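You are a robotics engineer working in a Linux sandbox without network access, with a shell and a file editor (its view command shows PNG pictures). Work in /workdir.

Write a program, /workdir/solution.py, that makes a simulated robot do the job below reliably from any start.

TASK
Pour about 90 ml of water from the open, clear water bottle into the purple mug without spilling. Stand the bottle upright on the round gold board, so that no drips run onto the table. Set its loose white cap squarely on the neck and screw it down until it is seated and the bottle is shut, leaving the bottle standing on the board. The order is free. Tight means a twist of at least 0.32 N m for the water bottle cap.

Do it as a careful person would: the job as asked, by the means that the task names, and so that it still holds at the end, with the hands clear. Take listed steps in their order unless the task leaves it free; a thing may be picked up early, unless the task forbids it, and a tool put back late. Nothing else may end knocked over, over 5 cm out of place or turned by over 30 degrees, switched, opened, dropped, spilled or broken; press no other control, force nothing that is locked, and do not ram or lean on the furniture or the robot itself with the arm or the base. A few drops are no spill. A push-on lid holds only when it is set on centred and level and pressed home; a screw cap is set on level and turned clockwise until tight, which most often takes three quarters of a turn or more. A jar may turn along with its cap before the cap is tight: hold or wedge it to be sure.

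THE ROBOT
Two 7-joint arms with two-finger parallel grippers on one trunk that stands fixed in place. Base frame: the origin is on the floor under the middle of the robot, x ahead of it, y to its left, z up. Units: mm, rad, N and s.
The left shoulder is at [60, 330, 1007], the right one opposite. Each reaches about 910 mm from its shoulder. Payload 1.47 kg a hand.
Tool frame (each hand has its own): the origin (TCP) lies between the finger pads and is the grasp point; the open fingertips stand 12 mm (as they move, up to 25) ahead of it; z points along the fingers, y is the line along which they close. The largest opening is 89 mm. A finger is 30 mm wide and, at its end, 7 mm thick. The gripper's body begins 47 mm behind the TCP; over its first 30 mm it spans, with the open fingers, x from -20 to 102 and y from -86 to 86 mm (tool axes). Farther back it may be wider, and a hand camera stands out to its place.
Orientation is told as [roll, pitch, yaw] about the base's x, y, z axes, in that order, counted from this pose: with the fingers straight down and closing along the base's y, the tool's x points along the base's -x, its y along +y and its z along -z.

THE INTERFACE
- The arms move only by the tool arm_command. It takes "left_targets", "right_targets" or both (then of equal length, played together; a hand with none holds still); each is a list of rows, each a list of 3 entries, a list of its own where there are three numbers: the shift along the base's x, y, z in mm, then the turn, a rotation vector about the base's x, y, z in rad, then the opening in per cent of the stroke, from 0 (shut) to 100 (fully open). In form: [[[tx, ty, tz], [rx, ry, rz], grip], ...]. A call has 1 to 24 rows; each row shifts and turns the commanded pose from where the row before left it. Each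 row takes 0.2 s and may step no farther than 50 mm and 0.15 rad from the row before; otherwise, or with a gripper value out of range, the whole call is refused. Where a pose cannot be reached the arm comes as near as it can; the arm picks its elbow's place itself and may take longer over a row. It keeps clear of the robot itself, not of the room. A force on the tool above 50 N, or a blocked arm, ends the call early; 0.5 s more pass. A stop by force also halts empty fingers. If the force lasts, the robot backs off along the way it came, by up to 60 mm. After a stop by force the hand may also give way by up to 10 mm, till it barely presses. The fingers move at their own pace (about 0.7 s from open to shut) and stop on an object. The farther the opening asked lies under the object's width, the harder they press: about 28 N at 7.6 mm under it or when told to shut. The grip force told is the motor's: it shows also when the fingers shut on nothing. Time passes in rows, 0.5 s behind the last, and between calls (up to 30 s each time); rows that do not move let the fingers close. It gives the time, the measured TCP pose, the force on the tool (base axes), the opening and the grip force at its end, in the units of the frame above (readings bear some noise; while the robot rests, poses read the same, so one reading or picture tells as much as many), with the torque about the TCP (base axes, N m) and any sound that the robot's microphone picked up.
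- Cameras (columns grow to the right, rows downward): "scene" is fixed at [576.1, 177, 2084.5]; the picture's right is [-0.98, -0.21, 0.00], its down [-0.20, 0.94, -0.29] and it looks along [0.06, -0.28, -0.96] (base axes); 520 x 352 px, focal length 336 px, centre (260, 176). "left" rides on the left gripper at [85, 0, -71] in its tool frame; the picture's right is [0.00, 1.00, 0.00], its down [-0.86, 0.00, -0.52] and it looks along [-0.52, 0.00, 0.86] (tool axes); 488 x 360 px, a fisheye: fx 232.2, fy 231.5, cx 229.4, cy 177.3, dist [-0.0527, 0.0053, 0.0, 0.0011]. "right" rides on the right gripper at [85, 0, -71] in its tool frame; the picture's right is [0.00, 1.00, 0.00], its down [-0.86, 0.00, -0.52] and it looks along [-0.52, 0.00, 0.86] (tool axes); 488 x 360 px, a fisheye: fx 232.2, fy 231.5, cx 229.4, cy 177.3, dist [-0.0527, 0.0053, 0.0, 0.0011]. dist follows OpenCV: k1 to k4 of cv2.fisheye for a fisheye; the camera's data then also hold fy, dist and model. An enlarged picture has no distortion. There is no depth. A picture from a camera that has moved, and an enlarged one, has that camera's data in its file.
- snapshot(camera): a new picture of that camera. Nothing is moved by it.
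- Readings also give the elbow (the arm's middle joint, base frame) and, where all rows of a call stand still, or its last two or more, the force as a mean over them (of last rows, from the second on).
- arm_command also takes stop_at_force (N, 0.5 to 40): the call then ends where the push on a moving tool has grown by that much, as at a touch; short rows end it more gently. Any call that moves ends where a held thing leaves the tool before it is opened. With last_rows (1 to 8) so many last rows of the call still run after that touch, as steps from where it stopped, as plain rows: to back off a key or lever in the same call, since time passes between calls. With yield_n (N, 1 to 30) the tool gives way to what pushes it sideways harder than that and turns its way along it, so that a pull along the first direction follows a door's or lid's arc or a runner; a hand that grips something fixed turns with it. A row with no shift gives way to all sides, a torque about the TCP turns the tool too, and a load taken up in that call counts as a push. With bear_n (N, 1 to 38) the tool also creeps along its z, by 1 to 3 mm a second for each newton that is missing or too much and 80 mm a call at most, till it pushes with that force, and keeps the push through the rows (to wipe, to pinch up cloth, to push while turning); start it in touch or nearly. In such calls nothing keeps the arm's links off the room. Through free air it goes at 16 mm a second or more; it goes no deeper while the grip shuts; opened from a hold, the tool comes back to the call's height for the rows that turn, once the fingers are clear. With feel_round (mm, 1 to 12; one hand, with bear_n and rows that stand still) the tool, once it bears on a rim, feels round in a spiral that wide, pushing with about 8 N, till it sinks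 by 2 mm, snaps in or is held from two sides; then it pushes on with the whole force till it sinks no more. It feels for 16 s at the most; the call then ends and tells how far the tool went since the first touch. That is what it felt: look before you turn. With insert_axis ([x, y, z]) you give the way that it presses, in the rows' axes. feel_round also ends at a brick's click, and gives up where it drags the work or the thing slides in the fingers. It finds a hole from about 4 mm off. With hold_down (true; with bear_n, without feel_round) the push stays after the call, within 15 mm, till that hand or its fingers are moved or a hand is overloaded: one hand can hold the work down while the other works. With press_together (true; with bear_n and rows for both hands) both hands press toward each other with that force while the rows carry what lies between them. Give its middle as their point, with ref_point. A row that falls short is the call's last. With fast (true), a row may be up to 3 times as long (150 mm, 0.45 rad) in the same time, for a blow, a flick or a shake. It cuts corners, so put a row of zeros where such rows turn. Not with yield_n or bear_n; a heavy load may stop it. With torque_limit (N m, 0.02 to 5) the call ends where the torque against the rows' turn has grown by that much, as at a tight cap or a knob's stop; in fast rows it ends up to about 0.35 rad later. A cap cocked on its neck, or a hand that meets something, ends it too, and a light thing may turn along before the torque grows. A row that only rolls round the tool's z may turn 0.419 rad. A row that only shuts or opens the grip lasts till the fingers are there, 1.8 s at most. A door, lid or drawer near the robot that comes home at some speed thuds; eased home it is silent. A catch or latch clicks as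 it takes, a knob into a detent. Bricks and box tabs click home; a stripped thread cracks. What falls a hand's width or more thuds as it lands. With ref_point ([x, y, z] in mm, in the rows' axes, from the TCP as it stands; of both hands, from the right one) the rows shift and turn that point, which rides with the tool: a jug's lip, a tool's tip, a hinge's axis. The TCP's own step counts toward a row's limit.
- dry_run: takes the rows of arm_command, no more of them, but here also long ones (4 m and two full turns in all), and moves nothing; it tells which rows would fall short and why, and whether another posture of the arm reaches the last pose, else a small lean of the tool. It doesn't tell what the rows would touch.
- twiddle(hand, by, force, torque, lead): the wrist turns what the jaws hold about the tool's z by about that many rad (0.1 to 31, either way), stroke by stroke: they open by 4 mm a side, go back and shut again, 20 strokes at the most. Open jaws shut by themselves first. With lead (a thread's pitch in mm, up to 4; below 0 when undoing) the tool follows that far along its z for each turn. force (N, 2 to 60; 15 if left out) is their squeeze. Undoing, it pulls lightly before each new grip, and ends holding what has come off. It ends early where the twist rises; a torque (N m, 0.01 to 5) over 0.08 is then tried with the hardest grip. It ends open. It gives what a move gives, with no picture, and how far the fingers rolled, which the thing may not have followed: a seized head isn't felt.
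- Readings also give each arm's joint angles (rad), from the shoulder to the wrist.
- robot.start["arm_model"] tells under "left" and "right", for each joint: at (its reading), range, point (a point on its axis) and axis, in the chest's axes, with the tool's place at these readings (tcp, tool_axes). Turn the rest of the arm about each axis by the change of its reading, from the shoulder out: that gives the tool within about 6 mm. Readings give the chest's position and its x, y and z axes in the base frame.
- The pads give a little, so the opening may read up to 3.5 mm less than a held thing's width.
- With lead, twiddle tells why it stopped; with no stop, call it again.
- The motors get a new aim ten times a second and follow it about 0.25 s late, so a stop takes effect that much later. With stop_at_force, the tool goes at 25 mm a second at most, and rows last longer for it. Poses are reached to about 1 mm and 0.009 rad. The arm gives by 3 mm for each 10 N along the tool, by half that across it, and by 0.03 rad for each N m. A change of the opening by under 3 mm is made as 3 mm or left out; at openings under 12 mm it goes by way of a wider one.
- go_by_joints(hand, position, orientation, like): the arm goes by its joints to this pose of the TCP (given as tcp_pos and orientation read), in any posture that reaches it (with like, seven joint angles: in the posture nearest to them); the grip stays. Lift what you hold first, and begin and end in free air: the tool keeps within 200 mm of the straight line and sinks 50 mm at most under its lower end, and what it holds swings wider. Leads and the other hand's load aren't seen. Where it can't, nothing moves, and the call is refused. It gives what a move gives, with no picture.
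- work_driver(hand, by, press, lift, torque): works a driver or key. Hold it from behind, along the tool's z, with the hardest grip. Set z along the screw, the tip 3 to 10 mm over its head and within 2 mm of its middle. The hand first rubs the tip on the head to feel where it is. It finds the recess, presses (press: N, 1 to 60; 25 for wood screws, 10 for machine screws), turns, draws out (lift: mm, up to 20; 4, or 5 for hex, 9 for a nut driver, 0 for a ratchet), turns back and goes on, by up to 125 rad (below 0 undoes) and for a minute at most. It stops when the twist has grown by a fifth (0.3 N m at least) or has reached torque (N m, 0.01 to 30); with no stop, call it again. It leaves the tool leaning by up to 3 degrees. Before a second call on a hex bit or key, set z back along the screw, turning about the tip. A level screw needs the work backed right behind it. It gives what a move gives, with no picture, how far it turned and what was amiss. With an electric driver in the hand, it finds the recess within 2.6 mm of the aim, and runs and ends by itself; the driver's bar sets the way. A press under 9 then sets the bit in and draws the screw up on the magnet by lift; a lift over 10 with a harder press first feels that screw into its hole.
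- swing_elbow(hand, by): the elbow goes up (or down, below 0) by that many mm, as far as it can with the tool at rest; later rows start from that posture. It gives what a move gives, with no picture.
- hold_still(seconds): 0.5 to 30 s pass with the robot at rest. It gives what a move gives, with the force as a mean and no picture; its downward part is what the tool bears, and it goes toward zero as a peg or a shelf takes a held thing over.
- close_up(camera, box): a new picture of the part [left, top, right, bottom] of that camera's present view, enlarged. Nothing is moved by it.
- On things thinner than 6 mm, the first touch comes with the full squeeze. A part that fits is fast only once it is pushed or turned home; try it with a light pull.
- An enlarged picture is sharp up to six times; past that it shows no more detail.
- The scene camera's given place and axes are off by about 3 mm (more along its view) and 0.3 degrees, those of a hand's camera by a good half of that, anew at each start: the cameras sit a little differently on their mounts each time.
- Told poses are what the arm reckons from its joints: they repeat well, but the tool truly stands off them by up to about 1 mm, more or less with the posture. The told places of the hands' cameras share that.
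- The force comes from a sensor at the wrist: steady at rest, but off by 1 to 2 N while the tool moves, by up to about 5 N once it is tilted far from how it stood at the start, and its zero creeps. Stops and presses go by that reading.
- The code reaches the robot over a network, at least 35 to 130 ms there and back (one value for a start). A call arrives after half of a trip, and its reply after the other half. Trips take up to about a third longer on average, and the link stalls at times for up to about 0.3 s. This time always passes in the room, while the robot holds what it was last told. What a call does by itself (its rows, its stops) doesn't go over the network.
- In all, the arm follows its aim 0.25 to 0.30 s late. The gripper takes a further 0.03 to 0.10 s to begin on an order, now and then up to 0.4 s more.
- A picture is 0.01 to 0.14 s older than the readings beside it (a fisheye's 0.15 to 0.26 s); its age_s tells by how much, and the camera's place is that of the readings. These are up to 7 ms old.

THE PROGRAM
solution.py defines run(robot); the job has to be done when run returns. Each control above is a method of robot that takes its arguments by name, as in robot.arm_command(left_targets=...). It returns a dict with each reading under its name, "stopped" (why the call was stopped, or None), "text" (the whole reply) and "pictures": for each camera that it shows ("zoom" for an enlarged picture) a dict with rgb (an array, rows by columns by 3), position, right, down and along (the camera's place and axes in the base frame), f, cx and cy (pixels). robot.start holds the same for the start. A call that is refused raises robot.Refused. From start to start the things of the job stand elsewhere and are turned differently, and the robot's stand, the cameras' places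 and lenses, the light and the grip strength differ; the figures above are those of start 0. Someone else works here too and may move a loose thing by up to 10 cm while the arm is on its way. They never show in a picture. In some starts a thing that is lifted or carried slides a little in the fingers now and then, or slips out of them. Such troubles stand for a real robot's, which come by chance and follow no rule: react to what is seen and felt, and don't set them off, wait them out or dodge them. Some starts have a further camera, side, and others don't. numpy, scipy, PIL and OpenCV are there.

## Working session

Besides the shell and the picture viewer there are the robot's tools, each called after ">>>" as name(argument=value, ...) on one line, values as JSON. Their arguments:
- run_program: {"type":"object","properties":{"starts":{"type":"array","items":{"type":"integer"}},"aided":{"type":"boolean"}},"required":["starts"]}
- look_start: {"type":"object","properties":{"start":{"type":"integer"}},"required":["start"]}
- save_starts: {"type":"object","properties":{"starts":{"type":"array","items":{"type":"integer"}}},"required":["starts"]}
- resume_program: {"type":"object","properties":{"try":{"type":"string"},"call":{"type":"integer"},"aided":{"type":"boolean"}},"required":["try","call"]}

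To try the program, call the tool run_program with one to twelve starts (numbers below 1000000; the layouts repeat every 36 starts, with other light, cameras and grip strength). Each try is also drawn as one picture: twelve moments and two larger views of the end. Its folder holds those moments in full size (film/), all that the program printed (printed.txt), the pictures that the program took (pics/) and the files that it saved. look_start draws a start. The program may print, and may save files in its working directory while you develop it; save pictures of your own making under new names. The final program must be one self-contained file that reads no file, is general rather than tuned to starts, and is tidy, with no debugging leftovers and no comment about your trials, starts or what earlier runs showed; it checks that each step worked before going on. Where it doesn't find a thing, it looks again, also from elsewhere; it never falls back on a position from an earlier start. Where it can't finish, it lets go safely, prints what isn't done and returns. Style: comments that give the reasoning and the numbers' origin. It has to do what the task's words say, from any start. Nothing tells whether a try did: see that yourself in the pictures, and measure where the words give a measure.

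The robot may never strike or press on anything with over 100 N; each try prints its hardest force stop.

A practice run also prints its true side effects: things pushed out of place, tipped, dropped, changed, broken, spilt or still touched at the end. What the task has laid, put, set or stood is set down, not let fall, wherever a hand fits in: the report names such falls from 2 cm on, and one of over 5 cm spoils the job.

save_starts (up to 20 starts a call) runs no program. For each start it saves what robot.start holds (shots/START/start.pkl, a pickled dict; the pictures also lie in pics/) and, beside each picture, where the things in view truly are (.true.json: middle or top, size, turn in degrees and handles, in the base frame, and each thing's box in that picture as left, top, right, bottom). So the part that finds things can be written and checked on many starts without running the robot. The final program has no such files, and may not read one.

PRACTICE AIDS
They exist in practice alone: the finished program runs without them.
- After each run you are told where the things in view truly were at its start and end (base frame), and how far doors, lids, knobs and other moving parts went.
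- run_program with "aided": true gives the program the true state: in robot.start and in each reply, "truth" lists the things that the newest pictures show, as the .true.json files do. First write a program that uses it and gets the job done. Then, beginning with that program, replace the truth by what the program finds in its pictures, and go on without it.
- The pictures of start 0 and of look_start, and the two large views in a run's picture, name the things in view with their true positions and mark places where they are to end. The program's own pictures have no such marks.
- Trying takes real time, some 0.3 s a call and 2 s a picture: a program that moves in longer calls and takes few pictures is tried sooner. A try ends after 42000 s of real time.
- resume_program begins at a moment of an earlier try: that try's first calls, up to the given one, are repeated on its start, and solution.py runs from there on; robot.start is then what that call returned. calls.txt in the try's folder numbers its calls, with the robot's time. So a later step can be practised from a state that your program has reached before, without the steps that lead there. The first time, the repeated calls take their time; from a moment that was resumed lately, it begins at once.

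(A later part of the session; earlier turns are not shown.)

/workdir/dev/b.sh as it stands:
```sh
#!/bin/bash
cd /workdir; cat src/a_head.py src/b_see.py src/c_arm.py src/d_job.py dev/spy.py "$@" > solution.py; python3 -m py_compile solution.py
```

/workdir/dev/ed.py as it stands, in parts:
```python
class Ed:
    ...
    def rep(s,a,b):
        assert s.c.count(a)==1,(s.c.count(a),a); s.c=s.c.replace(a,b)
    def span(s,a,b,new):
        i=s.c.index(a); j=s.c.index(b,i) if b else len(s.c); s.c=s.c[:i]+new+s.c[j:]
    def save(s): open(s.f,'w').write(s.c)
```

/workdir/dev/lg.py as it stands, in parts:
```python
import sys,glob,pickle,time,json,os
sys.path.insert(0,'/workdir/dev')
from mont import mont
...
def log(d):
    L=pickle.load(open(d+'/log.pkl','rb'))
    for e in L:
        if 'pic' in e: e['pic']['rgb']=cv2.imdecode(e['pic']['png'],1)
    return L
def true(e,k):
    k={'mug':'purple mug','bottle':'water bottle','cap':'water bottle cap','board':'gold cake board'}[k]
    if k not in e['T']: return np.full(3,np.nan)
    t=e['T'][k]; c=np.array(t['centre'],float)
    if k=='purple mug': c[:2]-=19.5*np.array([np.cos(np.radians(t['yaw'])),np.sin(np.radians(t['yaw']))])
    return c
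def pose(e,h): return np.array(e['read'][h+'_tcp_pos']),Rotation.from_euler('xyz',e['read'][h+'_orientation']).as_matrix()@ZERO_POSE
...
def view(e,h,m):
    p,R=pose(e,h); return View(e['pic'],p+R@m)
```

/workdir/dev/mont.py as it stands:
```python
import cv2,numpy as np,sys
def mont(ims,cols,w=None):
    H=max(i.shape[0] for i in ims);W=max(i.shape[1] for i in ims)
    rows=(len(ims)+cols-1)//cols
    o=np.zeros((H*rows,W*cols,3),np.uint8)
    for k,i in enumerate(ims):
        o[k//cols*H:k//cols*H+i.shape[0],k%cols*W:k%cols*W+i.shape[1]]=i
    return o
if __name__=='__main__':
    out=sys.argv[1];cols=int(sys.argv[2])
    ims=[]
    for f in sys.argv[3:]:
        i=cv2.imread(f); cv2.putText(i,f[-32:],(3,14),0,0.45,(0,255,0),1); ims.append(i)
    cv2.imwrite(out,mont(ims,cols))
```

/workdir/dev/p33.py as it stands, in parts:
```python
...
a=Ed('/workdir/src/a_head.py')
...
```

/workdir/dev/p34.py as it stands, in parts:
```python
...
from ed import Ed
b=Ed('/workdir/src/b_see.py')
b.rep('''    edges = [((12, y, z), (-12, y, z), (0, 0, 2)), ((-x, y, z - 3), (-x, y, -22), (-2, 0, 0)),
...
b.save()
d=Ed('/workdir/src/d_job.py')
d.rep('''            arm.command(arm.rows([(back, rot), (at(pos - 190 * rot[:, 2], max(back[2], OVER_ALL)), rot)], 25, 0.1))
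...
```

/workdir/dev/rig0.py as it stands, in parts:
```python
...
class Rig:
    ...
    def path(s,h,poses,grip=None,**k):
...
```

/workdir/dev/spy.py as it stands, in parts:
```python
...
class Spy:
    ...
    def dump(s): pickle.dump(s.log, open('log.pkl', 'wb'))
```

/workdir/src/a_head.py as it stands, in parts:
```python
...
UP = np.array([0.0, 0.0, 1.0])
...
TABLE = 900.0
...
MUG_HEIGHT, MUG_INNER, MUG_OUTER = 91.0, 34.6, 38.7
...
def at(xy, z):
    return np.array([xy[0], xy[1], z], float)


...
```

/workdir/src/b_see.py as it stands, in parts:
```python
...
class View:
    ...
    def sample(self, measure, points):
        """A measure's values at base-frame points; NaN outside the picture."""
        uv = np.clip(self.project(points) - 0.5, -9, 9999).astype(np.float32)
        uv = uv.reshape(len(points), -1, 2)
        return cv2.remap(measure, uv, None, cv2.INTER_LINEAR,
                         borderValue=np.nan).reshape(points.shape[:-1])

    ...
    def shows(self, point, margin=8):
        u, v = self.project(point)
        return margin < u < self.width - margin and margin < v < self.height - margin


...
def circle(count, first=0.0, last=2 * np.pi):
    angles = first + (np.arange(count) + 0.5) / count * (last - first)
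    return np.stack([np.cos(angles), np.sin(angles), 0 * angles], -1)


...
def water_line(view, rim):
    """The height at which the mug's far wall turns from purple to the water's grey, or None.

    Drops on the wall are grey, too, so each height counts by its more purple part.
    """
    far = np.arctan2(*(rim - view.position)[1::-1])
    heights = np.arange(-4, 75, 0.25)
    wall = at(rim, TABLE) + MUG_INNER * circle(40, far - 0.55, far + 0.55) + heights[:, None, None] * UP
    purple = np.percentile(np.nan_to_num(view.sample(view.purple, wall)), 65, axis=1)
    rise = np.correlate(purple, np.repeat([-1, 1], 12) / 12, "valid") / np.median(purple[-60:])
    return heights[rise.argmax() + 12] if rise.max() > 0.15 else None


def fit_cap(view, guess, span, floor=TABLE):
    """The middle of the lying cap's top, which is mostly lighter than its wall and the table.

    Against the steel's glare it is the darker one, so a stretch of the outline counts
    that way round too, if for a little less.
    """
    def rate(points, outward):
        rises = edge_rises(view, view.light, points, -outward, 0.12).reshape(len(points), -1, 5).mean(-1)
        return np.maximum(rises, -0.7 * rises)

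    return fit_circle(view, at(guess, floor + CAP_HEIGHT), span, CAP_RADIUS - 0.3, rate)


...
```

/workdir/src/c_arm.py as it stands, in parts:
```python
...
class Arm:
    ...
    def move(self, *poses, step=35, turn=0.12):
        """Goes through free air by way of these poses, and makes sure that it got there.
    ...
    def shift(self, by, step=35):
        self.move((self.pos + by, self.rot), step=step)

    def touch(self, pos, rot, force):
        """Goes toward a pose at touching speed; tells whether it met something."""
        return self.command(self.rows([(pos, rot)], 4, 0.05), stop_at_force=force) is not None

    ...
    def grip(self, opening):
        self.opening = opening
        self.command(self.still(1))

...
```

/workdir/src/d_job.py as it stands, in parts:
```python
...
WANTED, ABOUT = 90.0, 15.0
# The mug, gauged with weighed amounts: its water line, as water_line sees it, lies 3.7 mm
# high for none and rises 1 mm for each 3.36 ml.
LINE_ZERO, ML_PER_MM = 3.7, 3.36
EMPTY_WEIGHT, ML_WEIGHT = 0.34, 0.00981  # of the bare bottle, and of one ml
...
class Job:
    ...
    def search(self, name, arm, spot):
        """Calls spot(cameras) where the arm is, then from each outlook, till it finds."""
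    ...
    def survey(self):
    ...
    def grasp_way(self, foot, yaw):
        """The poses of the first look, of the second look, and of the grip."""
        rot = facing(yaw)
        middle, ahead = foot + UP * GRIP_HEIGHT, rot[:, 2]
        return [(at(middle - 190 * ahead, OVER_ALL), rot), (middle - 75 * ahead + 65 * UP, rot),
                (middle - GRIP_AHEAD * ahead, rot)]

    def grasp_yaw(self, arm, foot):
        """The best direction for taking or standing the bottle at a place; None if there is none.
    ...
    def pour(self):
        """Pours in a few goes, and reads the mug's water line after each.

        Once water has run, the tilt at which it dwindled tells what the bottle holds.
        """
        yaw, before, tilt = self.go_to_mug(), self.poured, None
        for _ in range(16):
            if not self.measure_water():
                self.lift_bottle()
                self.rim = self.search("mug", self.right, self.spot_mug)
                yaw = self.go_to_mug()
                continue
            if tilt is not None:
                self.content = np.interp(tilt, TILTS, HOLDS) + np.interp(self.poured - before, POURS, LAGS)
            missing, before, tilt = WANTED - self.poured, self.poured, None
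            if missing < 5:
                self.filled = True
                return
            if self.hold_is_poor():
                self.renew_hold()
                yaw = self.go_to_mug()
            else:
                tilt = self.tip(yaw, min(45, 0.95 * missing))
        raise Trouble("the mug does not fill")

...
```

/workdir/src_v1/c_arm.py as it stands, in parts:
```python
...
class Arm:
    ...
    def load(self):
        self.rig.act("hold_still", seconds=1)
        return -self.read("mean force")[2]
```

```bash
cd /workdir; cat > dev/p35.py <<'E'
import sys; sys.path.insert(0,'/workdir/dev')
from ed import Ed
b=Ed('/workdir/src/b_see.py')
b.span('''    Drops on the wall are grey''','''def fit_cap''','''    Drops and shadows make such steps too, but only the water's runs level all along the
    wall, so a height counts by what 70 % of the wall shows. Water takes a seventh or more
    off the purple; half of that is asked for.
    """
    far = np.arctan2(*(rim - view.position)[1::-1])
    heights = np.arange(-4, 75, 0.25)
    wall = at(rim, TABLE) + MUG_INNER * circle(60, far - 0.8, far + 0.8) + heights[:, None, None] * UP
    purple = np.nan_to_num(view.sample(view.purple, wall))
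    steps = np.apply_along_axis(np.correlate, 0, purple, np.repeat([-1, 1], 12) / 12)
    rise = np.percentile(steps, 30, axis=1) / np.median(purple[-60:])
    return heights[rise.argmax() + 12] if rise.max() > 0.07 else None


''')
b.save()
d=Ed('/workdir/src/d_job.py')
d.rep('lies 3.7 mm','lies 3.6 mm'); d.rep('= 3.7, 3.36','= 3.6, 3.36')
d.rep('min(45, 0.95 * missing)','min(45, 0.7 * missing + 3)')
d.rep('''        Once water has run, the tilt at which it dwindled tells what the bottle holds.
''','''        Once water has run, the tilt at which it dwindled tells what the bottle holds.
        A go may miss by a third, and none can be taken back, so each aims that much short.
''')
d.save()
E
python3 dev/p35.py; cat > dev/v44.py <<'E'
import sys; sys.path.insert(0,'/workdir/dev')
from lg import *
for d in sys.argv[1:]:
    L=pickle.load(open(d+'/log.pkl','rb')); ref=None; o=[]
    for i,e in enumerate(L):
        if e['name'] not in('arm_command','twiddle','go_by_joints'): continue
        g=e['read']['right_finger_gap']
        if not 55<g<66: ref=None; continue
        p,R=pose(e,'right'); v=R.T@(true(e,'bottle')-p)
        if ref is None: o.append(f"\n  grasp{i}")
        elif np.linalg.norm(v-ref)>2.5: o.append(f"{i}:{[x for x in e['stack'] if x not in ('act','command','move','g','call')][0][:9]} {np.round(v-ref).astype(int)[[0,2]]} F{e['read']['right_gripper_force']:.0f}")
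        ref=v
    print(d[5:],*o)
E
python3 dev/v44.py runs/027_start{218,226,227,217,216}
```

```text
027_start218 
  grasp16 18:shift [-28   0] F16 
  grasp47 49:shift [-25  -1] F18 60:carry_to [-3 -1] F17 
  grasp77 80:lift_bott [-28  -2] F19 
  grasp107 113:carry_to [-7  0] F17 150:tip [-4  0] F17 167:grasp_cap [-4 -1] F16 
  grasp198 225:carry_to [-5  0] F18
027_start226 
  grasp16 18:shift [-21   0] F15 23:carry_to [-9 -6] F14 30:carry_to [-3  0] F14 
  grasp47 49:shift [-24   1] F15 
  grasp77 83:carry_to [-10  -1] F15 101:tip [-3  0] F15 104:tip [-7  0] F15 
  grasp131 133:shift [-18   0] F15 134:lift_bott [-27  -1] F16 150:touch [-13  -1] F15 
  grasp160 166:carry_to [-5 -1] F14 197:carry_to [-6  0] F15 215:lift_bott [-5  0] F14
027_start227 
  grasp16 18:shift [-28  -1] F16 30:carry_to [-5  0] F16 
  grasp47 55:go_to_mug [-5  0] F17 87:tip [-4  0] F17 95:carry_to [-6  0] F16 
  grasp112 114:shift [-12   0] F17 127:tip [-4 -1] F17 132:carry_to [-5  0] F17 153:carry_to [-11  -1] F16 
  grasp170 172:shift [-18   0] F16 174:carry_to [-5  0] F16 
  grasp200 228:carry_to [-2  0] F17
027_start217 
  grasp16 18:shift [-20  -2] F16 36:carry_to [-5 -4] F15 
  grasp49 85:carry_to [-7  0] F15 102:carry_to [-11  -1] F15 
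  grasp128 149:screw_cap [-4  0] F15 158:search [-12   0] F15 161:lift_bott [-4  1] F14
027_start216 
  grasp16 28:tip [-4  0] F16 30:tip [-3  1] F16 38:carry_to [-4  0] F15 
  grasp55 68:tip [-3 -1] F16 90:lift_bott [-7 -1] F14
```

```bash
cd /workdir; grep -n "^BOTTLE_GRIP" src_v1/d_job.py src_v2/d_job.py runs/019_start3/solution.py runs/020_start5/solution.py runs/021_start1/solution.py | cut -c1-120; python3 dev/v44.py runs/019_* runs/02[01]_start* | tr -d '\n' | sed 's/0[12][0-9]_start/\n&/g; s/grasp[0-9]*/|/g; s/[0-9]*://g; s/  */ /g' | grep '\[' | cut -c1-230
```

```text
src_v1/d_job.py:16:BOTTLE_GRIP, CAP_GRIP, CAP_OPEN, CAP_LOOSE = 55, 25, 60, 50
src_v2/d_job.py:16:BOTTLE_GRIP, CAP_GRIP, CAP_OPEN, CAP_LOOSE = 55, 25, 60, 50
runs/019_start3/solution.py:523:BOTTLE_GRIP, CAP_GRIP, CAP_OPEN, CAP_LOOSE = 55, 25, 60, 50
runs/020_start5/solution.py:537:BOTTLE_GRIP, CAP_GRIP, CAP_OPEN, CAP_LOOSE = 55, 25, 60, 50
runs/021_start1/solution.py:539:BOTTLE_GRIP, CAP_GRIP, CAP_OPEN, CAP_LOOSE = 55, 25, 60, 50
019_start14 | tip [-7 -2] F24 tip [-2 -4] F24 tip [-2 1] F23 carry_to [-6 0] F23
019_start25 | carry_to [-5 -1] F25 carry_to [-5 -1] F24
019_start28 | turn_cap [ 0 -4] F23
019_start3 | shift [-4 -1] F24
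019_start8 | shift [-6 0] F24 carry_to [-3 -2] F22 carry_to [-4 0] F21 carry_to [-4 0] F21 carry_to [-5 0] F21 | search [-5 0] F21
020_start11 | shift [-3 0] F25 carry_to [-7 -1] F23 search [-5 0] F22
020_start12 | carry_to [-4 0] F21 carry_to [-5 -1] F22 | lift_bott [-4 -1] F23 carry_to [-6 -1] F22 carry_to [-4 -1] F22
020_start15 | tip [-5 -3] F25 tip [-2 1] F25 carry_to [-7 0] F24 present_b [-5 0] F24 | carry_to [-6 -1] F25 lower_bot [-5 -1] F25 | carry_to [-4 0] F26
020_start8 | carry_to [-3 -2] F23 tip [-4 0] F21 tip [-7 -2] F21 tip [-3 1] F21 carry_to [-5 0] F21 |
020_start9 | shift [-4 0] F22 tip [-3 -1] F21 lower_bot [-5 -1] F20
021_start0 | carry_to [ 5 -499] F23 carry_to [4 0] F24 lower_bot [ 66 -27] F24 lower_bot [24 1] F24 touch [12 -2] F24 | shift [-25 0] F24 lift_bott [-104 25] F24 carry_to [ 4 382] F24 grip [ 119 -407] F24 present_b [-4 -1] F23 | c
021_start12 | go_to_mug [-4 -1] F22 tip [-3 0] F22 carry_to [-4 -1] F22
021_start15 | tip [-3 -1] F25 tip [-4 -3] F25 carry_to [-13 -2] F24 carry_to [-4 -1] F24 | carry_to [-5 0] F25
021_start16 | tip [-4 -1] F18 carry_to [-7 0] F18 lower_bot [-6 0] F18
021_start21 | carry_to [-6 -1] F23 lower_bot [-4 0] F23
```

```bash
cd /workdir; python3 dev/v44.py runs/02[45]_start* runs/027_start{219,22[0-5]} | tr -d '\n' | sed 's/0[12][0-9]_start/\n&/g; s/grasp[0-9]*/|/g; s/[0-9]*://g; s/  */ /g' | cut -c1-230
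```

```text
024_start17 | tip [-5 0] F14 carry_to [-4 0] F14 | carry_to [-3 0] F15 carry_to [ 0 -495] F15 touch [80 -7] F14 touch [4 0] F14 touch [17 2] F15 | shift [-24 0] F13 lift_bott [-104 0] F13 carry_to [110 0] F12 carry_to [-7 0] F13 |
024_start19 | go_to_mug [-4 -1] F18 touch [3 0] F15
024_start22 | tip [-4 -4] F15 carry_to [-6 0] F14 carry_to [-6 0] F14 screw_cap [-4 0] F14
024_start23 | turn_cap [ 1 -3] F16
024_start24 | carry_to [-3 -1] F15 tip [-4 -4] F14 carry_to [-5 1] F13 touch [-5 0] F13 | shift [-25 0] F13 carry_to [-1 -6] F13 | | carry_to [-9 -1] F14 | carry_to [-11 -1] F13
024_start26 | carry_to [-10 -2] F15 touch [-4 0] F15
024_start27 |
024_start29 | shift [-19 1] F15 carry_to [-3 0] F15 | | shift [-3 0] F15 | shift [-25 -1] F15 lift_bott [-103 20] F15 carry_to [ 0 387] F15 grip [ 118 -407] F15 carry_to [-6 1] F15
024_start32 | turn_cap [ 0 -4] F14
024_start34 | | |
024_start35 | |
024_start7 | shift [-22 0] F19 carry_to [-3 0] F18 | lift_bott [-4 0] F17
025_start19 |
025_start2 |
025_start23 |
025_start25 | carry_to [-8 -2] F14 carry_to [-24 -2] F13 |
025_start29 | | carry_to [-5 0] F15 | lift_bott [-3 -1] F15 carry_to [-8 0] F15
025_start3 | carry_to [-6 -1] F13 carry_to [-7 0] F13 carry_to [-10 0] F12 carry_to [-8 0] F12 | touch [-4 0] F13
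025_start34 |
025_start35 | | |
025_start4 |
025_start5 |
027_start219 | turn_cap [-3 -1] F13 carry_to [-4 0] F15 touch [4 0] F14
027_start220 |
027_start221 | shift [-22 0] F16 carry_to [-5 0] F15 carry_to [-3 0] F15 | tip [-4 1] F16 tip [-4 -1] F15 carry_to [-5 0] F15 carry_to [-6 -1] F14 lift_bott [-5 -1] F14 carry_to [-6 0] F14 | carry_to [-3 -1] F15 lift_bott [-5 -1] 
027_start222 |
027_start223 | feel_cap_ [-3 0] F13
027_start224 |
027_start225 |
```

```bash
cd /workdir; cat > dev/v45.py <<'E'
import sys; sys.path.insert(0,'/workdir/dev')
from lg import *
import re
for d in sys.argv[1:]:
    try: L=pickle.load(open(d+'/log.pkl','rb')); L[0]['stack']
    except Exception: continue
    o=[]; snd=[]
    for i,e in enumerate(L):
        t=e.get('text','')
        for l in t.split('\n'):
            if re.search('crack|sound|crinkl|crunch',l): snd.append((i,l[:60]))
        if e['name']=='arm_command' and 'grip' in e['stack'][:5] and 'close_on_bottle' in e['stack']:
            for h in ('left','right'):
                if h+'_targets' in e['args'] and e['args'][h+'_targets'][0][2]<70: o.append('%s%d:%.1f/%.0f'%(h[0],e['args'][h+'_targets'][0][2],e['read'][h+'_finger_gap'],e['read'][h+'_gripper_force']))
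    g=[e['read']['right_finger_gap'] for e in L if 45<e['read']['right_finger_gap']<66 and e['read']['right_gripper_force']>5]
    print(d[5:],*o[:4],'min',min(g) if g else None,snd[:3] or '')
E
python3 dev/v45.py runs/01[789]_* runs/02[0-3]_* | cut -c1-200; cat runs/023_start*/printed.txt | cut -c1-260 | head -40
```

```text
017_start0 min 57.7 
017_start15 min 55.2 
017_start19 min 56.3 
017_start3 min 56.8 
017_start31 min 57.6 
017_start6 min 56.3 
017_start7 min 56.9 
017_start8 min 58.0 
018_start15 r55:57.5/23 min 55.7 
018_start25 l55:58.0/24 r55:57.6/23 r55:56.4/21 min 56.0 
018_start3 r55:58.1/24 r55:57.2/22 min 57.2 
018_start31 r55:58.1/24 min 57.6 
018_start7 r55:57.6/23 min 57.6 
018_start8 r55:59.2/24 min 58.0 
019_start14 r55:58.1/24 min 57.8 
019_start20 r55:57.6/24 min 57.6 
019_start25 l55:58.0/24 r55:58.0/24 min 55.3 
019_start28 r55:58.1/21 min 56.7 
019_start3 r55:57.6/23 min 57.2 
019_start30 r55:58.0/24 min 58.0 
019_start33 r55:58.1/24 min 57.8 
019_start8 r55:59.2/24 r55:58.0/22 min 58.0 
020_start10 r55:57.6/22 min 56.8 
020_start11 r55:58.2/25 min 57.6 
020_start12 r55:57.6/23 r55:57.2/23 min 56.8 
020_start13 r55:58.8/26 min 57.5 
020_start15 r55:57.5/24 r55:55.9/26 r55:55.7/26 min 55.7 
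020_start5 l55:57.7/22 r55:57.7/22 min 56.3 
020_start8 r55:59.2/24 r55:58.0/22 min 58.0 
020_start9 r55:58.7/22 min 58.0 
021_start0 r55:58.3/25 r55:58.0/23 r55:58.0/24 min 57.7 
021_start1 r55:58.5/26 min 58.5 
021_start12 r55:57.6/23 min 57.2 
021_start15 r55:57.5/24 r55:55.7/26 min 55.2 
021_start16 r55:56.6/21 min 55.5 
021_start17 min None 
021_start18 r55:58.3/24 min 58.0 
021_start19 l55:58.0/25 min None 
021_start2 r55:57.6/22 min 55.6 
021_start21 r55:58.8/26 min 57.6 
021_start4 r55:57.7/23 min 56.3 
021_start6 r55:57.6/24 min 57.3 
022_start17 r55:54.4/16 min 54.0 [(18, 'heard: crack')]
022_start18 r55:58.3/24 r55:58.0/24 min 58.0 
022_start19 l55:58.5/25 r55:58.0/25 r55:57.7/24 min 57.1 
022_start6 r55:57.6/24 min 56.3 
023_start1 min 58.5 
023_start15 min 56.4 
023_start16 min 54.0 [(65, 'heard: crack')]
023_start17 min 55.2 [(41, 'heard: crack')]
023_start53 min 54.8 [(40, 'heard: crack')]
023_start89 min 55.5 
72:64.5/1 70:63.3/3 68:62.4/6 66:61.2/10 64:60.3/14 62:59.7/17 60:58.8/25 58:58.5/26 56:58.8/24 53:58.5/28 F28 F32 F36 F40 F45 F50 F60
72:64.4/1 70:62.3/5 68:62.1/4 66:60.5/9 64:59.6/13 62:58.9/18 60:58.4/18 58:57.3/24 56:56.8/25 53:56.4/25 F28 F32 F36 F40 F45 F50 F60
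72:64.2/1 70:63.1/2 68:61.9/5 66:61.2/7 64:60.4/10 62:59.7/13 60:59.3/16 58:58.1/18 56:56.6/21 53:54.0/24CRACK
72:64.3/1 70:63.1/3 68:61.9/6 66:60.8/9 64:60.0/12 62:59.2/15 60:58.8/16 58:57.1/17 56:55.2/17CRACK
72:64.5/1 70:62.7/4 68:62.0/6 66:60.5/10 64:60.1/12 62:59.2/16 60:57.2/16 58:56.1/17 56:54.8/18CRACK
72:64.2/1 70:62.7/4 68:61.9/6 66:60.8/11 64:60.0/15 62:59.7/16 60:58.1/17 58:56.2/23 56:55.5/24 53:55.5/23 F28 F32 F36 F40 F45 F50 F60
```

```bash
cd /workdir; cat > dev/x8.py <<'E'
def run(robot):
    S = Spy(robot); j = Job(S); j.survey(); a = j.right; yaw = j.grasp_yaw(a, j.foot); out = {}
    a.opening = 100
    a.move(*j.grasp_way(j.foot, yaw)[:2])
    rel = lambda: (S.true('bottle') - a.pos)[2]
    try:
        for n in range(24):
            g, sp = ((61, 35), (59, 35), (61, 12), (59, 12))[n % 4]
            foot = at(S.true('bottle'), 900); p, R = j.grasp_way(foot, yaw)[2]
            a.move((p, R)); a.grip(g); gap = a.gap; r0 = rel()
            a.shift(25 * UP, step=10); r1 = rel(); r2 = None
            try:
                a.shift(105 * UP, step=sp); r2 = rel()
                a.move((p + (r0 - r2 + 12) * UP, R), step=20); r3 = rel(); a.touch(p + (r0 - r3 - 8) * UP, R, 3)
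            except Trouble: r3 = None
            out.setdefault((g, sp), []).append(f"{r0 - r1:.0f}," + (f"{r1 - r2:.0f}," if r2 is not None else 'OUT') + (f"{r2 - r3:.0f}" if r3 is not None else 'OUT'))
            out.setdefault(g, set()).add(gap)
            a.grip(100)
            if S.T['water bottle']['tilt'] > 20: break
    finally:
        S.dump()
        for k, v in out.items(): print(k, *(v if isinstance(v, list) else (min(v), max(v))))
E
dev/b.sh dev/x8.py
```

```text
(no output)
```

>>> run_program(starts=[218,226,227,217], aided=true)

```text
start 218: the program ran to its end; ended at 294 s after 176 calls; force stops 0; side effects: none; picture: runs/028_start218/film.png
truly, at the start (base frame, mm): water bottle middle [539.0, 257.0, 1006.0], turned -109.0 degrees; purple mug middle [633.0, -466.0, 946.0], turned 18.0 degrees; gold cake board middle [859.0, -53.0, 901.0], turned -7.0 degrees; water bottle cap middle [588.0, -118.0, 907.0], turned 0.0 degrees
truly, at the end (base frame, mm): water bottle middle [566.0, 314.0, 1006.0], turned -104.0 degrees; purple mug middle [633.0, -466.0, 946.0], turned 18.0 degrees; gold cake board middle [859.0, -53.0, 901.0], turned -7.0 degrees; clear cake dome middle [782.0, 422.0, 949.0], turned 0.0 degrees; chocolate cake middle [782.0, 422.0, 934.0], turned 0.0 degrees; black cake base middle [782.0, 422.0, 910.0], turned 0.0 degrees; lid middle [758.0, 580.0, 1028.0], turned 0.0 degrees; vanilla essence bottle middle [758.0, 580.0, 966.0], turned 0.0 degrees; shaker lid middle [335.0, 780.0, 1093.0], turned 0.0 degrees; lid middle [820.0, 588.0, 1011.0], turned 0.0 degrees; hand gel bottle middle [820.0, 588.0, 958.0], turned 0.0 degrees; eggshell middle [936.0, 367.0, 918.0], turned 1.0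 degrees; eggshell middle [937.0, 414.0, 921.0], turned -2.0 degrees; egg middle [945.0, 464.0, 932.0], turned 0.0 degrees; shaker cup middle [335.0, 780.0, 1005.0], turned 0.0 degrees; egg middle [983.0, 356.0, 932.0], turned 0.0 degrees
(61, 35) 22,0,0 1,0,0 1,-1,1 0,7,-0 0,1,-1 1,OUTOUT
61 58.9 59.1
(59, 35) 3,0,5 0,0,0 0,0,-0 1,-0,0 0,4,0 0,0,0
59 57.5 58.1
(61, 12) 0,0,0 1,-1,4 -0,1,-1 0,3,0 0,0,-0 15,0,6
(59, 12) 3,0,2 0,-0,1 0,-0,-0 -0,6,-0 1,0,-1 -0,0,0

start 226: the program ran to its end; ended at 300 s after 177 calls; force stops 0; side effects: none; picture: runs/028_start226/film.png
truly, at the start (base frame, mm): water bottle middle [580.0, 161.0, 1006.0], turned -133.0 degrees; purple mug middle [564.0, -497.0, 946.0], turned -153.0 degrees; gold cake board middle [854.0, -59.0, 901.0], turned -108.0 degrees; water bottle cap middle [588.0, -118.0, 907.0], turned 0.0 degrees
truly, at the end (base frame, mm): water bottle middle [595.0, 210.0, 1006.0], turned -137.0 degrees; purple mug middle [564.0, -497.0, 946.0], turned -153.0 degrees; gold cake board middle [854.0, -59.0, 901.0], turned -108.0 degrees; clear cake dome middle [782.0, 422.0, 949.0], turned 0.0 degrees; chocolate cake middle [782.0, 422.0, 934.0], turned 0.0 degrees; black cake base middle [782.0, 422.0, 910.0], turned 0.0 degrees; water bottle cap middle [588.0, -118.0, 907.0], turned 0.0 degrees; shaker lid middle [335.0, 780.0, 1093.0], turned 0.0 degrees; eggshell middle [936.0, 367.0, 918.0], turned 1.0 degrees; lid middle [758.0, 580.0, 1028.0], turned 0.0 degrees; shaker cup middle [335.0, 780.0, 1005.0], turned 0.0 degrees; vanilla essence bottle middle [758.0, 580.0, 966.0], turned 0.0 degrees; eggshell middle [937.0, 414.0, 921.0], turned -2.0 degrees; gas lighter trigger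 middle [1006.0, 192.0, 910.0], slid to -0.0 (shut 0.0, open 6.0); egg middle [983.0, 356.0, 932.0], turned 0.0 degrees
truly, parts that move: gas lighter trigger slides from 0 (shut) to 6 (open) mm: -0 at the start, -0 to -0 on the way, -0 at the end
(61, 35) 25,1,-0 0,4,1 0,0,-1 -0,1,0 -0,10,4 0,-0,1
61 58.7 59.0
(59, 35) 0,0,-0 4,0,-1 1,0,-0 1,-0,6 0,-1,0 0,0,0
59 57.6 58.3
(61, 12) 0,-0,5 0,-0,-0 1,0,-0 0,-1,1 1,-0,0 1,-0,-0
(59, 12) 20,-0,0 0,0,0 -0,0,0 -0,0,-0 0,0,-1 17,21,6

start 227: the program ran to its end; ended at 299 s after 177 calls; force stops 0; side effects: none; picture: runs/028_start227/film.png
truly, at the start (base frame, mm): water bottle middle [628.0, 270.0, 1006.0], turned 90.0 degrees; purple mug middle [876.0, -365.0, 946.0], turned -113.0 degrees; gold cake board middle [758.0, -27.0, 901.0], turned -83.0 degrees; shaker lid middle [335.0, 830.0, 1093.0], turned 0.0 degrees; shaker cup middle [335.0, 830.0, 1005.0], turned 0.0 degrees; water bottle cap middle [588.0, -68.0, 907.0], turned 0.0 degrees; sanitiser spray middle [245.0, 1000.0, 1055.0], turned -180.0 degrees; red spatula middle [602.0, 846.0, 971.0], turned 0.0 degrees
truly, at the end (base frame, mm): water bottle middle [648.0, 331.0, 1006.0], turned 99.0 degrees; purple mug middle [876.0, -365.0, 946.0], turned -113.0 degrees; gold cake board middle [758.0, -27.0, 901.0], turned -83.0 degrees; clear cake dome middle [782.0, 472.0, 949.0], turned 0.0 degrees; chocolate cake middle [782.0, 472.0, 934.0], turned 0.0 degrees; black cake base middle [782.0, 472.0, 910.0], turned 0.0 degrees; eggshell middle [936.0, 417.0, 918.0], turned 1.0 degrees; lid middle [758.0, 630.0, 1028.0], turned 0.0 degrees; vanilla essence bottle middle [758.0, 630.0, 966.0], turned 0.0 degrees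; eggshell middle [937.0, 464.0, 921.0], turned -2.0 degrees; egg middle [983.0, 406.0, 932.0], turned 0.0 degrees; lid middle [820.0, 638.0, 1011.0], turned 0.0 degrees; egg middle [945.0, 514.0, 932.0], turned 0.0 degrees; hand gel bottle middle [820.0, 638.0, 958.0], turned 0.0 degrees; egg middle [989.0, 453.0, 932.0], turned 0.0 degrees; gas lighter trigger middle [1006.0, 242.0, 910.0], slid to -0.0 (shut 0.0, open 6.0)
truly, parts that move: gas lighter trigger slides from 0 (shut) to 6 (open) mm: -0 at the start, -0 to -0 on the way, -0 at the end
(61, 35) 0,0,0 -0,0,3 0,-0,0 0,-1,-0 0,0,0 0,0,0
61 58.8 59.5
(59, 35) 11,-0,-0 -0,40,-0 0,-0,1 15,5,0 -0,0,-0 0,1,7
59 57.5 58.8
(61, 12) 18,-1,0 1,5,-0 0,-1,0 0,0,-1 0,7,0 1,3,0
(59, 12) 0,0,0 0,0,0 0,-0,1 1,-0,0 20,1,-1 0,-1,1

start 217: the program ran to its end; ended at 298 s after 177 calls; force stops 0; side effects: none; picture: runs/028_start217/film.png
truly, at the start (base frame, mm): water bottle middle [531.0, 107.0, 1006.0], turned 34.0 degrees; purple mug middle [799.0, -344.0, 946.0], turned -171.0 degrees; gold cake board middle [794.0, 57.0, 901.0], turned 174.0 degrees; water bottle cap middle [588.0, -118.0, 907.0], turned 0.0 degrees
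truly, at the end (base frame, mm): water bottle middle [565.0, 181.0, 1006.0], turned 42.0 degrees; purple mug middle [799.0, -344.0, 946.0], turned -171.0 degrees; gold cake board middle [794.0, 57.0, 901.0], turned 174.0 degrees; water bottle cap middle [588.0, -118.0, 907.0], turned 0.0 degrees; clear cake dome middle [782.0, 422.0, 949.0], turned 0.0 degrees; chocolate cake middle [782.0, 422.0, 934.0], turned 0.0 degrees; black cake base middle [782.0, 422.0, 910.0], turned 0.0 degrees; shaker lid middle [335.0, 780.0, 1093.0], turned 0.0 degrees; shaker cup middle [335.0, 780.0, 1005.0], turned 0.0 degrees; eggshell middle [936.0, 367.0, 918.0], turned 1.0 degrees; lid middle [758.0, 580.0, 1028.0], turned 0.0 degrees
(61, 35) 0,1,-0 26,0,6 24,0,-1 0,0,0 25,0,-1 0,0,-0
61 58.3 59.2
(59, 35) 1,-0,0 1,-0,-0 18,16,1 0,0,5 24,-0,-0 -0,3,1
59 58.0 58.3
(61, 12) 0,0,1 1,-1,0 0,1,-0 4,-0,-1 -0,1,-0 26,-0,0
(59, 12) 0,-0,0 0,-0,0 -0,0,1 24,0,-0 1,-1,3 1,-1,1
```

```bash
cd /workdir; wc -l src/*.py; cat src/a_head.py; cat dev/b.sh; cat dev/x5.py
```

```text
   65 src/a_head.py
  278 src/b_see.py
  206 src/c_arm.py
  809 src/d_job.py
   18 src/e_run.py
 1376 total
"""Pour 90 ml from the bottle into the mug, cap the bottle, and stand it on the board.

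The right hand holds the bottle from the side. It pours in a few goes, and its camera
reads the mug's water line after each. It then holds the bottle against the twist while
the left hand feels the cap onto the neck and screws it down. Things are found by matching
their round edges in the pictures, and are looked at again just before they are touched.

Units: mm, rad, N, s, ml. A match's quality runs from 0 to 1 and is about the share of
the expected outline that shows; the limits on it are lower where much of that is hidden.
"""
import warnings

import cv2
import numpy as np
from scipy.spatial.transform import Rotation

UP = np.array([0.0, 0.0, 1.0])

# Sizes of the work place and of the things, as measured. Heights count from the foot.
TABLE = 900.0
BOARD_RADIUS, BOARD_THICK = 120.0, 3.0
MUG_HEIGHT, MUG_INNER, MUG_OUTER = 91.0, 34.6, 38.7
HANDLE_REACH, HANDLE_TOP = 77.0, 82.0
CAP_RADIUS, CAP_HEIGHT = 16.0, 14.0
BOTTLE_HEIGHT, NECK_RADIUS, LABEL_RADIUS = 211.5, 13.5, 32.5
BANDS = ((104.5, 109.0), (141.1, 145.5))  # the label's two orange bands, from and to
LABEL_MIDDLE = 125.0


class Trouble(Exception):
    """The job cannot go on as planned; the text tells why."""


# ---------------------------------------------------------------- geometry

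def unit(v):
    return np.asarray(v, float) / np.linalg.norm(v, axis=-1, keepdims=True)


def at(xy, z):
    return np.array([xy[0], xy[1], z], float)


def apart(a, b):
    """Distance as seen from above."""
    return float(np.hypot(a[0] - b[0], a[1] - b[1]))


def turned(vector):
    return Rotation.from_rotvec(vector).as_matrix()


def turn_of(matrix):
    return Rotation.from_matrix(matrix).as_rotvec()


def facing(yaw, pitch=0.0, roll=0.0):
    """Tool axes (columns): fingers along yaw, pitched down, then rolled to the right.

    With neither pitch nor roll the fingers lie level and the camera is on top.
    """
    level = np.array([[0.0, 0.0, 1.0], [0.0, -1.0, 0.0], [1.0, 0.0, 0.0]])
    return Rotation.from_euler("ZYX", [yaw, pitch, roll]).as_matrix() @ level


#!/bin/bash
cd /workdir; cat src/a_head.py src/b_see.py src/c_arm.py src/d_job.py dev/spy.py "$@" > solution.py; python3 -m py_compile solution.py
def wrap(j, name, fn):
    f = getattr(j, name)
    def g(*a, **k):
        r = f(*a, **k); fn(r, *a); return r
    setattr(j, name, g)
def hooks(j, S): pass
def run(robot):
    S = Spy(robot); j = Job(S); N = dict(w=[], h=[], c=[], s=[], o=[])
    def note(k, v): N[k].append(v)
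    def bh(r, arm, *a):
        h = r[0]; t = arm.rot.T @ (S.true('bottle') - arm.pos); e = h[:3] - 19.3 * swung(h[3]) - t
        note('h', (h[0], h[2], h[3] * 57, r[1], np.nan_to_num(np.hypot(e[0], e[2]))))
    wrap(j, 'see_bottle_in_hand', bh); wrap(j, 'renew_hold', lambda r: note('w', 'RENEW'))
    wrap(j, 'measure_water', lambda r: note('w', round(j.poured) if r else 'gone'))
    wrap(j, 'tip', lambda r, *a: r or note('w', 'skip'))
    wrap(j, 'lower_cap', lambda r, *a: note('s', f'{r:.1f}'))
    wrap(j, 'feel_cap_on', lambda r, *a: note('s', '%s%s' % (j.right.rot.T @ j.cap_offset(), 'ok' if r else 'NO')))
    wrap(j, 'turn_cap', lambda r, *a: note('c', f'{r[0]:.2f}' + '?' * (not r[1])))
    wrap(j, 'search', lambda r, n, *a: apart(r, S.true(n)) > 14 and note('o', f'{n[:3]}{apart(r, S.true(n)):.0f}'))
    wrap(j, 'turn_cap_over', lambda r: note('s', 'FLIP%s' % S.T.get('water bottle cap', {}).get('tilt')))
    wrap(j, 'take_cap', lambda r: note('s', 'T')); wrap(j, 'park', lambda r, a: j.area is not None and note('s', 'p' + a.side[0]))
    hooks(j, S)
    try:
        for _ in range(4):
            try: j.do(); break
            except Trouble as e: print('TROUBLE', len(S.log), e); j.let_go()
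            if not j.undone() or j.holder: break
    finally:
        g = [(e['read']['right_finger_gap'], e['read']['right_gripper_force']) for e in S.log if 54.9 < e['read']['right_finger_gap'] < 66]
        if g: note('o', 'gap%.1f F%.0f' % (min(g)[0], np.median(g, 0)[1]))
        S.dump(); h = np.array(N['h']).reshape(-1, 5)
        print('W', *N['w'], '| S', *N['s'], '| tw', *N['c'], '|', *N['o'], *(['H', h[-1, :3], f'q{h[:,3].min():.2f} e{h[:,4].max():.1f}'] if len(h) else []), j.undone() or 'DONE')
```

```bash
cd /workdir; cat src/c_arm.py
```

```text
# ---------------------------------------------------------------- the robot

# Roll, pitch and yaw are told from the pose with the fingers down and tool x to the rear.
ZERO_POSE = np.diag([-1.0, 1.0, -1.0])

# Joint angles that name the two postures. With level fingers the wrist is turned over,
# as its sixth joint would else hang 76 mm under the tool's axis and touch the table.
# The left arm's joints count the other way round, and both hands come from the right.
FROM_ABOVE = np.array([0.0, -0.3, 0.0, 1.5, 0.0, 1.7, 0.0])
FROM_SIDE = {"right": np.array([0.2, -0.5, -0.1, 2.5, 2.0, 0.8, -2.1]),
             "left": np.array([0.0, -0.5, 0.1, 2.5, -2.0, 0.8, 2.1])}

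CAMERA = np.array([85.0, 0.0, -71.0])  # a hand camera's drawn place in the tool frame

WRIST = 247.0  # how far the sixth joint lies behind the tool point

# The hand's outline in the tool frame: fingers, their links, the camera, then the wrist.
HAND = np.array(
    [(x, y, 15) for x in (-15, 15) for y in (-50, 0, 50)]
    + [(x, y, z) for x in (-20, 20) for y in (-86, -45, 0, 45, 86) for z in (-47, -77)]
    + [(x, y, z) for x in (60, 102) for y in (-20, 20) for z in (-47, -77)]
    + [(x, y, z) for x, y, _ in 52 * circle(12) for z in range(-100, -321, -30)], float)


def room_around(points, rim):
    """The gap between these points and the mug, whichever way its handle points."""
    out, high = np.linalg.norm(points[:, :2] - rim[:2], axis=1), points[:, 2] - TABLE
    return min(np.hypot(np.maximum(out - radius, 0), np.maximum(high - top, 0)).min()
               for radius, top in ((MUG_OUTER, MUG_HEIGHT), (HANDLE_REACH, HANDLE_TOP)))


def room_for_hand(pos, rot, rim):
    return room_around(pos + HAND @ rot.T, rim)


def room_for_forearm(shoulder, pos, rot, rim):
    """The gap between the mug and the bowed link that carries a level hand; 0 out of reach.

    The sixth joint lies 76 mm off the tool's axis, on the side toward the forearm.
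    The arm's halves are 298 and 351 mm long and keep the elbow up, so the more they are
    stretched, the farther that joint swings to the side and the bow under the hand.
    Within 12 mm of the full stretch the elbow no longer stays up.
    """
    ahead, out = rot[:, 2], UP
    for _ in range(8):
        joint = pos - WRIST * ahead + 76 * out
        far = np.linalg.norm(shoulder - joint)
        rise = np.arccos(min(1, (351**2 + far**2 - 298**2) / (2 * 351 * far))) + 0.22
        back = unit(unit(shoulder - joint) * np.cos(rise) + UP * np.sin(rise))
        out = unit(out + unit(back - ahead * (back @ ahead)))
    bow = joint + np.array([[0, 0], [0, 52], [50, 52], [100, 40]]) @ [back, np.cross(out, ahead)]
    return (room_around(bow, rim) - 46) * (far < 637)


def hand_pose(reading, side):
    angles = reading[side + "_orientation"]
    return (np.array(reading[side + "_tcp_pos"], float),
            Rotation.from_euler("xyz", angles).as_matrix() @ ZERO_POSE)


class Rig:
    """The robot's calls, its newest readings, and the pictures since it last moved."""

    def __init__(self, robot):
        self.robot, self.reading, self.views = robot, robot.start, {}
        self.mounts = {side: self.find_mount(side) for side in ("left", "right")}

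    def find_mount(self, side):
        """A hand camera's true place in the tool frame, from where it sees its own fingers."""
        pos, rot = hand_pose(self.reading, side)
        view = View(self.reading["pictures"][side], pos + rot @ CAMERA)
        shift, quality = fit_fingers(view, pos, rot, self.reading[side + "_finger_gap"])
        return CAMERA - shift * (quality > 0.45)

    def call(self, name, **arguments):
        try:
            return getattr(self.robot, name)(**arguments)
        except self.robot.Refused as refusal:
            raise Trouble(f"{name} was refused: {refusal}") from refusal

    def act(self, name, **arguments):
        """A call that moves the robot or lets time pass, after which old pictures are void."""
        self.views = {}
        self.reading = self.call(name, **arguments)
        return self.reading

    def look(self, camera):
        if camera not in self.views:
            position = None
            if camera in self.mounts:
                pos, rot = hand_pose(self.reading, camera)
                position = pos + rot @ self.mounts[camera]
            self.views[camera] = View(self.call("snapshot", camera=camera)["pictures"][camera], position)
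        return self.views[camera]

    def look_closely(self, camera, point, radius):
        """An enlarged view of so much around a point, or the whole view if there is none."""
        view = self.look(camera)
        if not view.shows(point):
            return view
        (u, v), half = view.project(point), max(radius / view.grain(point), 30)
        box = np.clip([u - half, v - half, u + half, v + half], 0, [view.width, view.height] * 2)
        reply = self.call("close_up", camera=camera, box=[int(b) for b in box])
        close = View(reply["pictures"]["zoom"], view.position)
        # Toward a fisheye's edge the straightened picture grows wide and coarse.
        return close if close.grain(point) < view.grain(point) else view


class Arm:
    def __init__(self, rig, side):
        self.rig, self.side, self.opening = rig, side, 100
        start = rig.reading
        self.shoulder = (np.array(start["chest position"])
                         + np.array(start["arm_model"][side]["point"][0]) @ start["chest axes"])

    def read(self, name):
        return np.array(self.rig.reading[f"{self.side}_{name}"], float)

    @property
    def pos(self):
        return hand_pose(self.rig.reading, self.side)[0]

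    @property
    def rot(self):
        return hand_pose(self.rig.reading, self.side)[1]

    @property
    def gap(self):
        return float(self.read("finger_gap"))

    def bearing(self, point):
        return float(np.arctan2(point[1] - self.shoulder[1], point[0] - self.shoulder[0]))

    def rows(self, poses, step, turn):
        """Rows that run straight from pose to pose, in steps no larger than given."""
        pos, rot, rows = self.pos, self.rot, []
        for next_pos, next_rot in poses:
            shift, spin = next_pos - pos, turn_of(next_rot @ rot.T)
            n = int(max(1, np.ceil(np.linalg.norm(shift) / step), np.ceil(np.linalg.norm(spin) / turn)))
            rows += [[(shift / n).tolist(), (spin / n).tolist(), self.opening]] * n
            pos, rot = next_pos, next_rot
        return rows

    def still(self, count):
        return [[[0, 0, 0], [0, 0, 0], self.opening]] * count

    def command(self, rows, **options):
        """Runs rows; returns why they were stopped, if they were."""
        for first in range(0, len(rows), 24):
            reply = self.rig.act("arm_command", **{self.side + "_targets": rows[first:first + 24]}, **options)
            if reply["stopped"]:
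                return reply["stopped"]
        return None

    def reaches(self, *poses):
        reply = self.rig.call("dry_run", **{self.side + "_targets": self.rows(poses, 4000, 4)})
        return not any("fall short" in key for key in reply)

    def move(self, *poses, step=35, turn=0.12):
        """Goes through free air by way of these poses, and makes sure that it got there.

        Two still rows end the move, as a hand camera's picture is up to 0.26 s old.
        """
        pos, rot = poses[-1]
        # Rows count from the commanded pose; after a push that is not where the hand is.
        for way in (poses, poses[-1:]):
            stopped = self.command(self.rows(way, step, turn) + self.still(2))
            if stopped:
                raise Trouble(f"the {self.side} arm was stopped: {stopped}")
            if np.linalg.norm(self.pos - pos) < 8 and np.linalg.norm(turn_of(rot @ self.rot.T)) < 0.06:
                return
            if np.linalg.norm(self.read("ft_force")) > 12:
                break
        raise Trouble(f"the {self.side} arm does not reach {pos.round()}")

    def shift(self, by, step=35):
        self.move((self.pos + by, self.rot), step=step)

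    def touch(self, pos, rot, force):
        """Goes toward a pose at touching speed; tells whether it met something."""
        return self.command(self.rows([(pos, rot)], 4, 0.05), stop_at_force=force) is not None

    def change_posture(self, pos, rot, like):
        with warnings.catch_warnings():
            warnings.simplefilter("ignore")  # level fingers are at the angles' pole, which does no harm
            angles = Rotation.from_matrix(rot @ ZERO_POSE).as_euler("xyz")
        self.rig.act("go_by_joints", hand=self.side, position=pos.tolist(),
                     orientation=angles.tolist(), like=like.tolist())

    def raise_elbow(self):
        """Near its limits the arm lets the elbow drift aside, which lays the forearm low."""
        line = unit(self.pos - WRIST * self.rot[:, 2] + 50 * UP - self.shoulder)
        elbow = self.read("elbow") - self.shoulder
        if unit(elbow - line * (elbow @ line)) @ unit(UP - line * line[2]) < np.cos(0.7):
            self.rig.act("swing_elbow", hand=self.side, by=400)

    def grip(self, opening):
        self.opening = opening
        self.command(self.still(1))

    def force(self):
        """The force on the tool at rest."""
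        self.rig.act("hold_still", seconds=0.8)
        return self.read("mean force")
```

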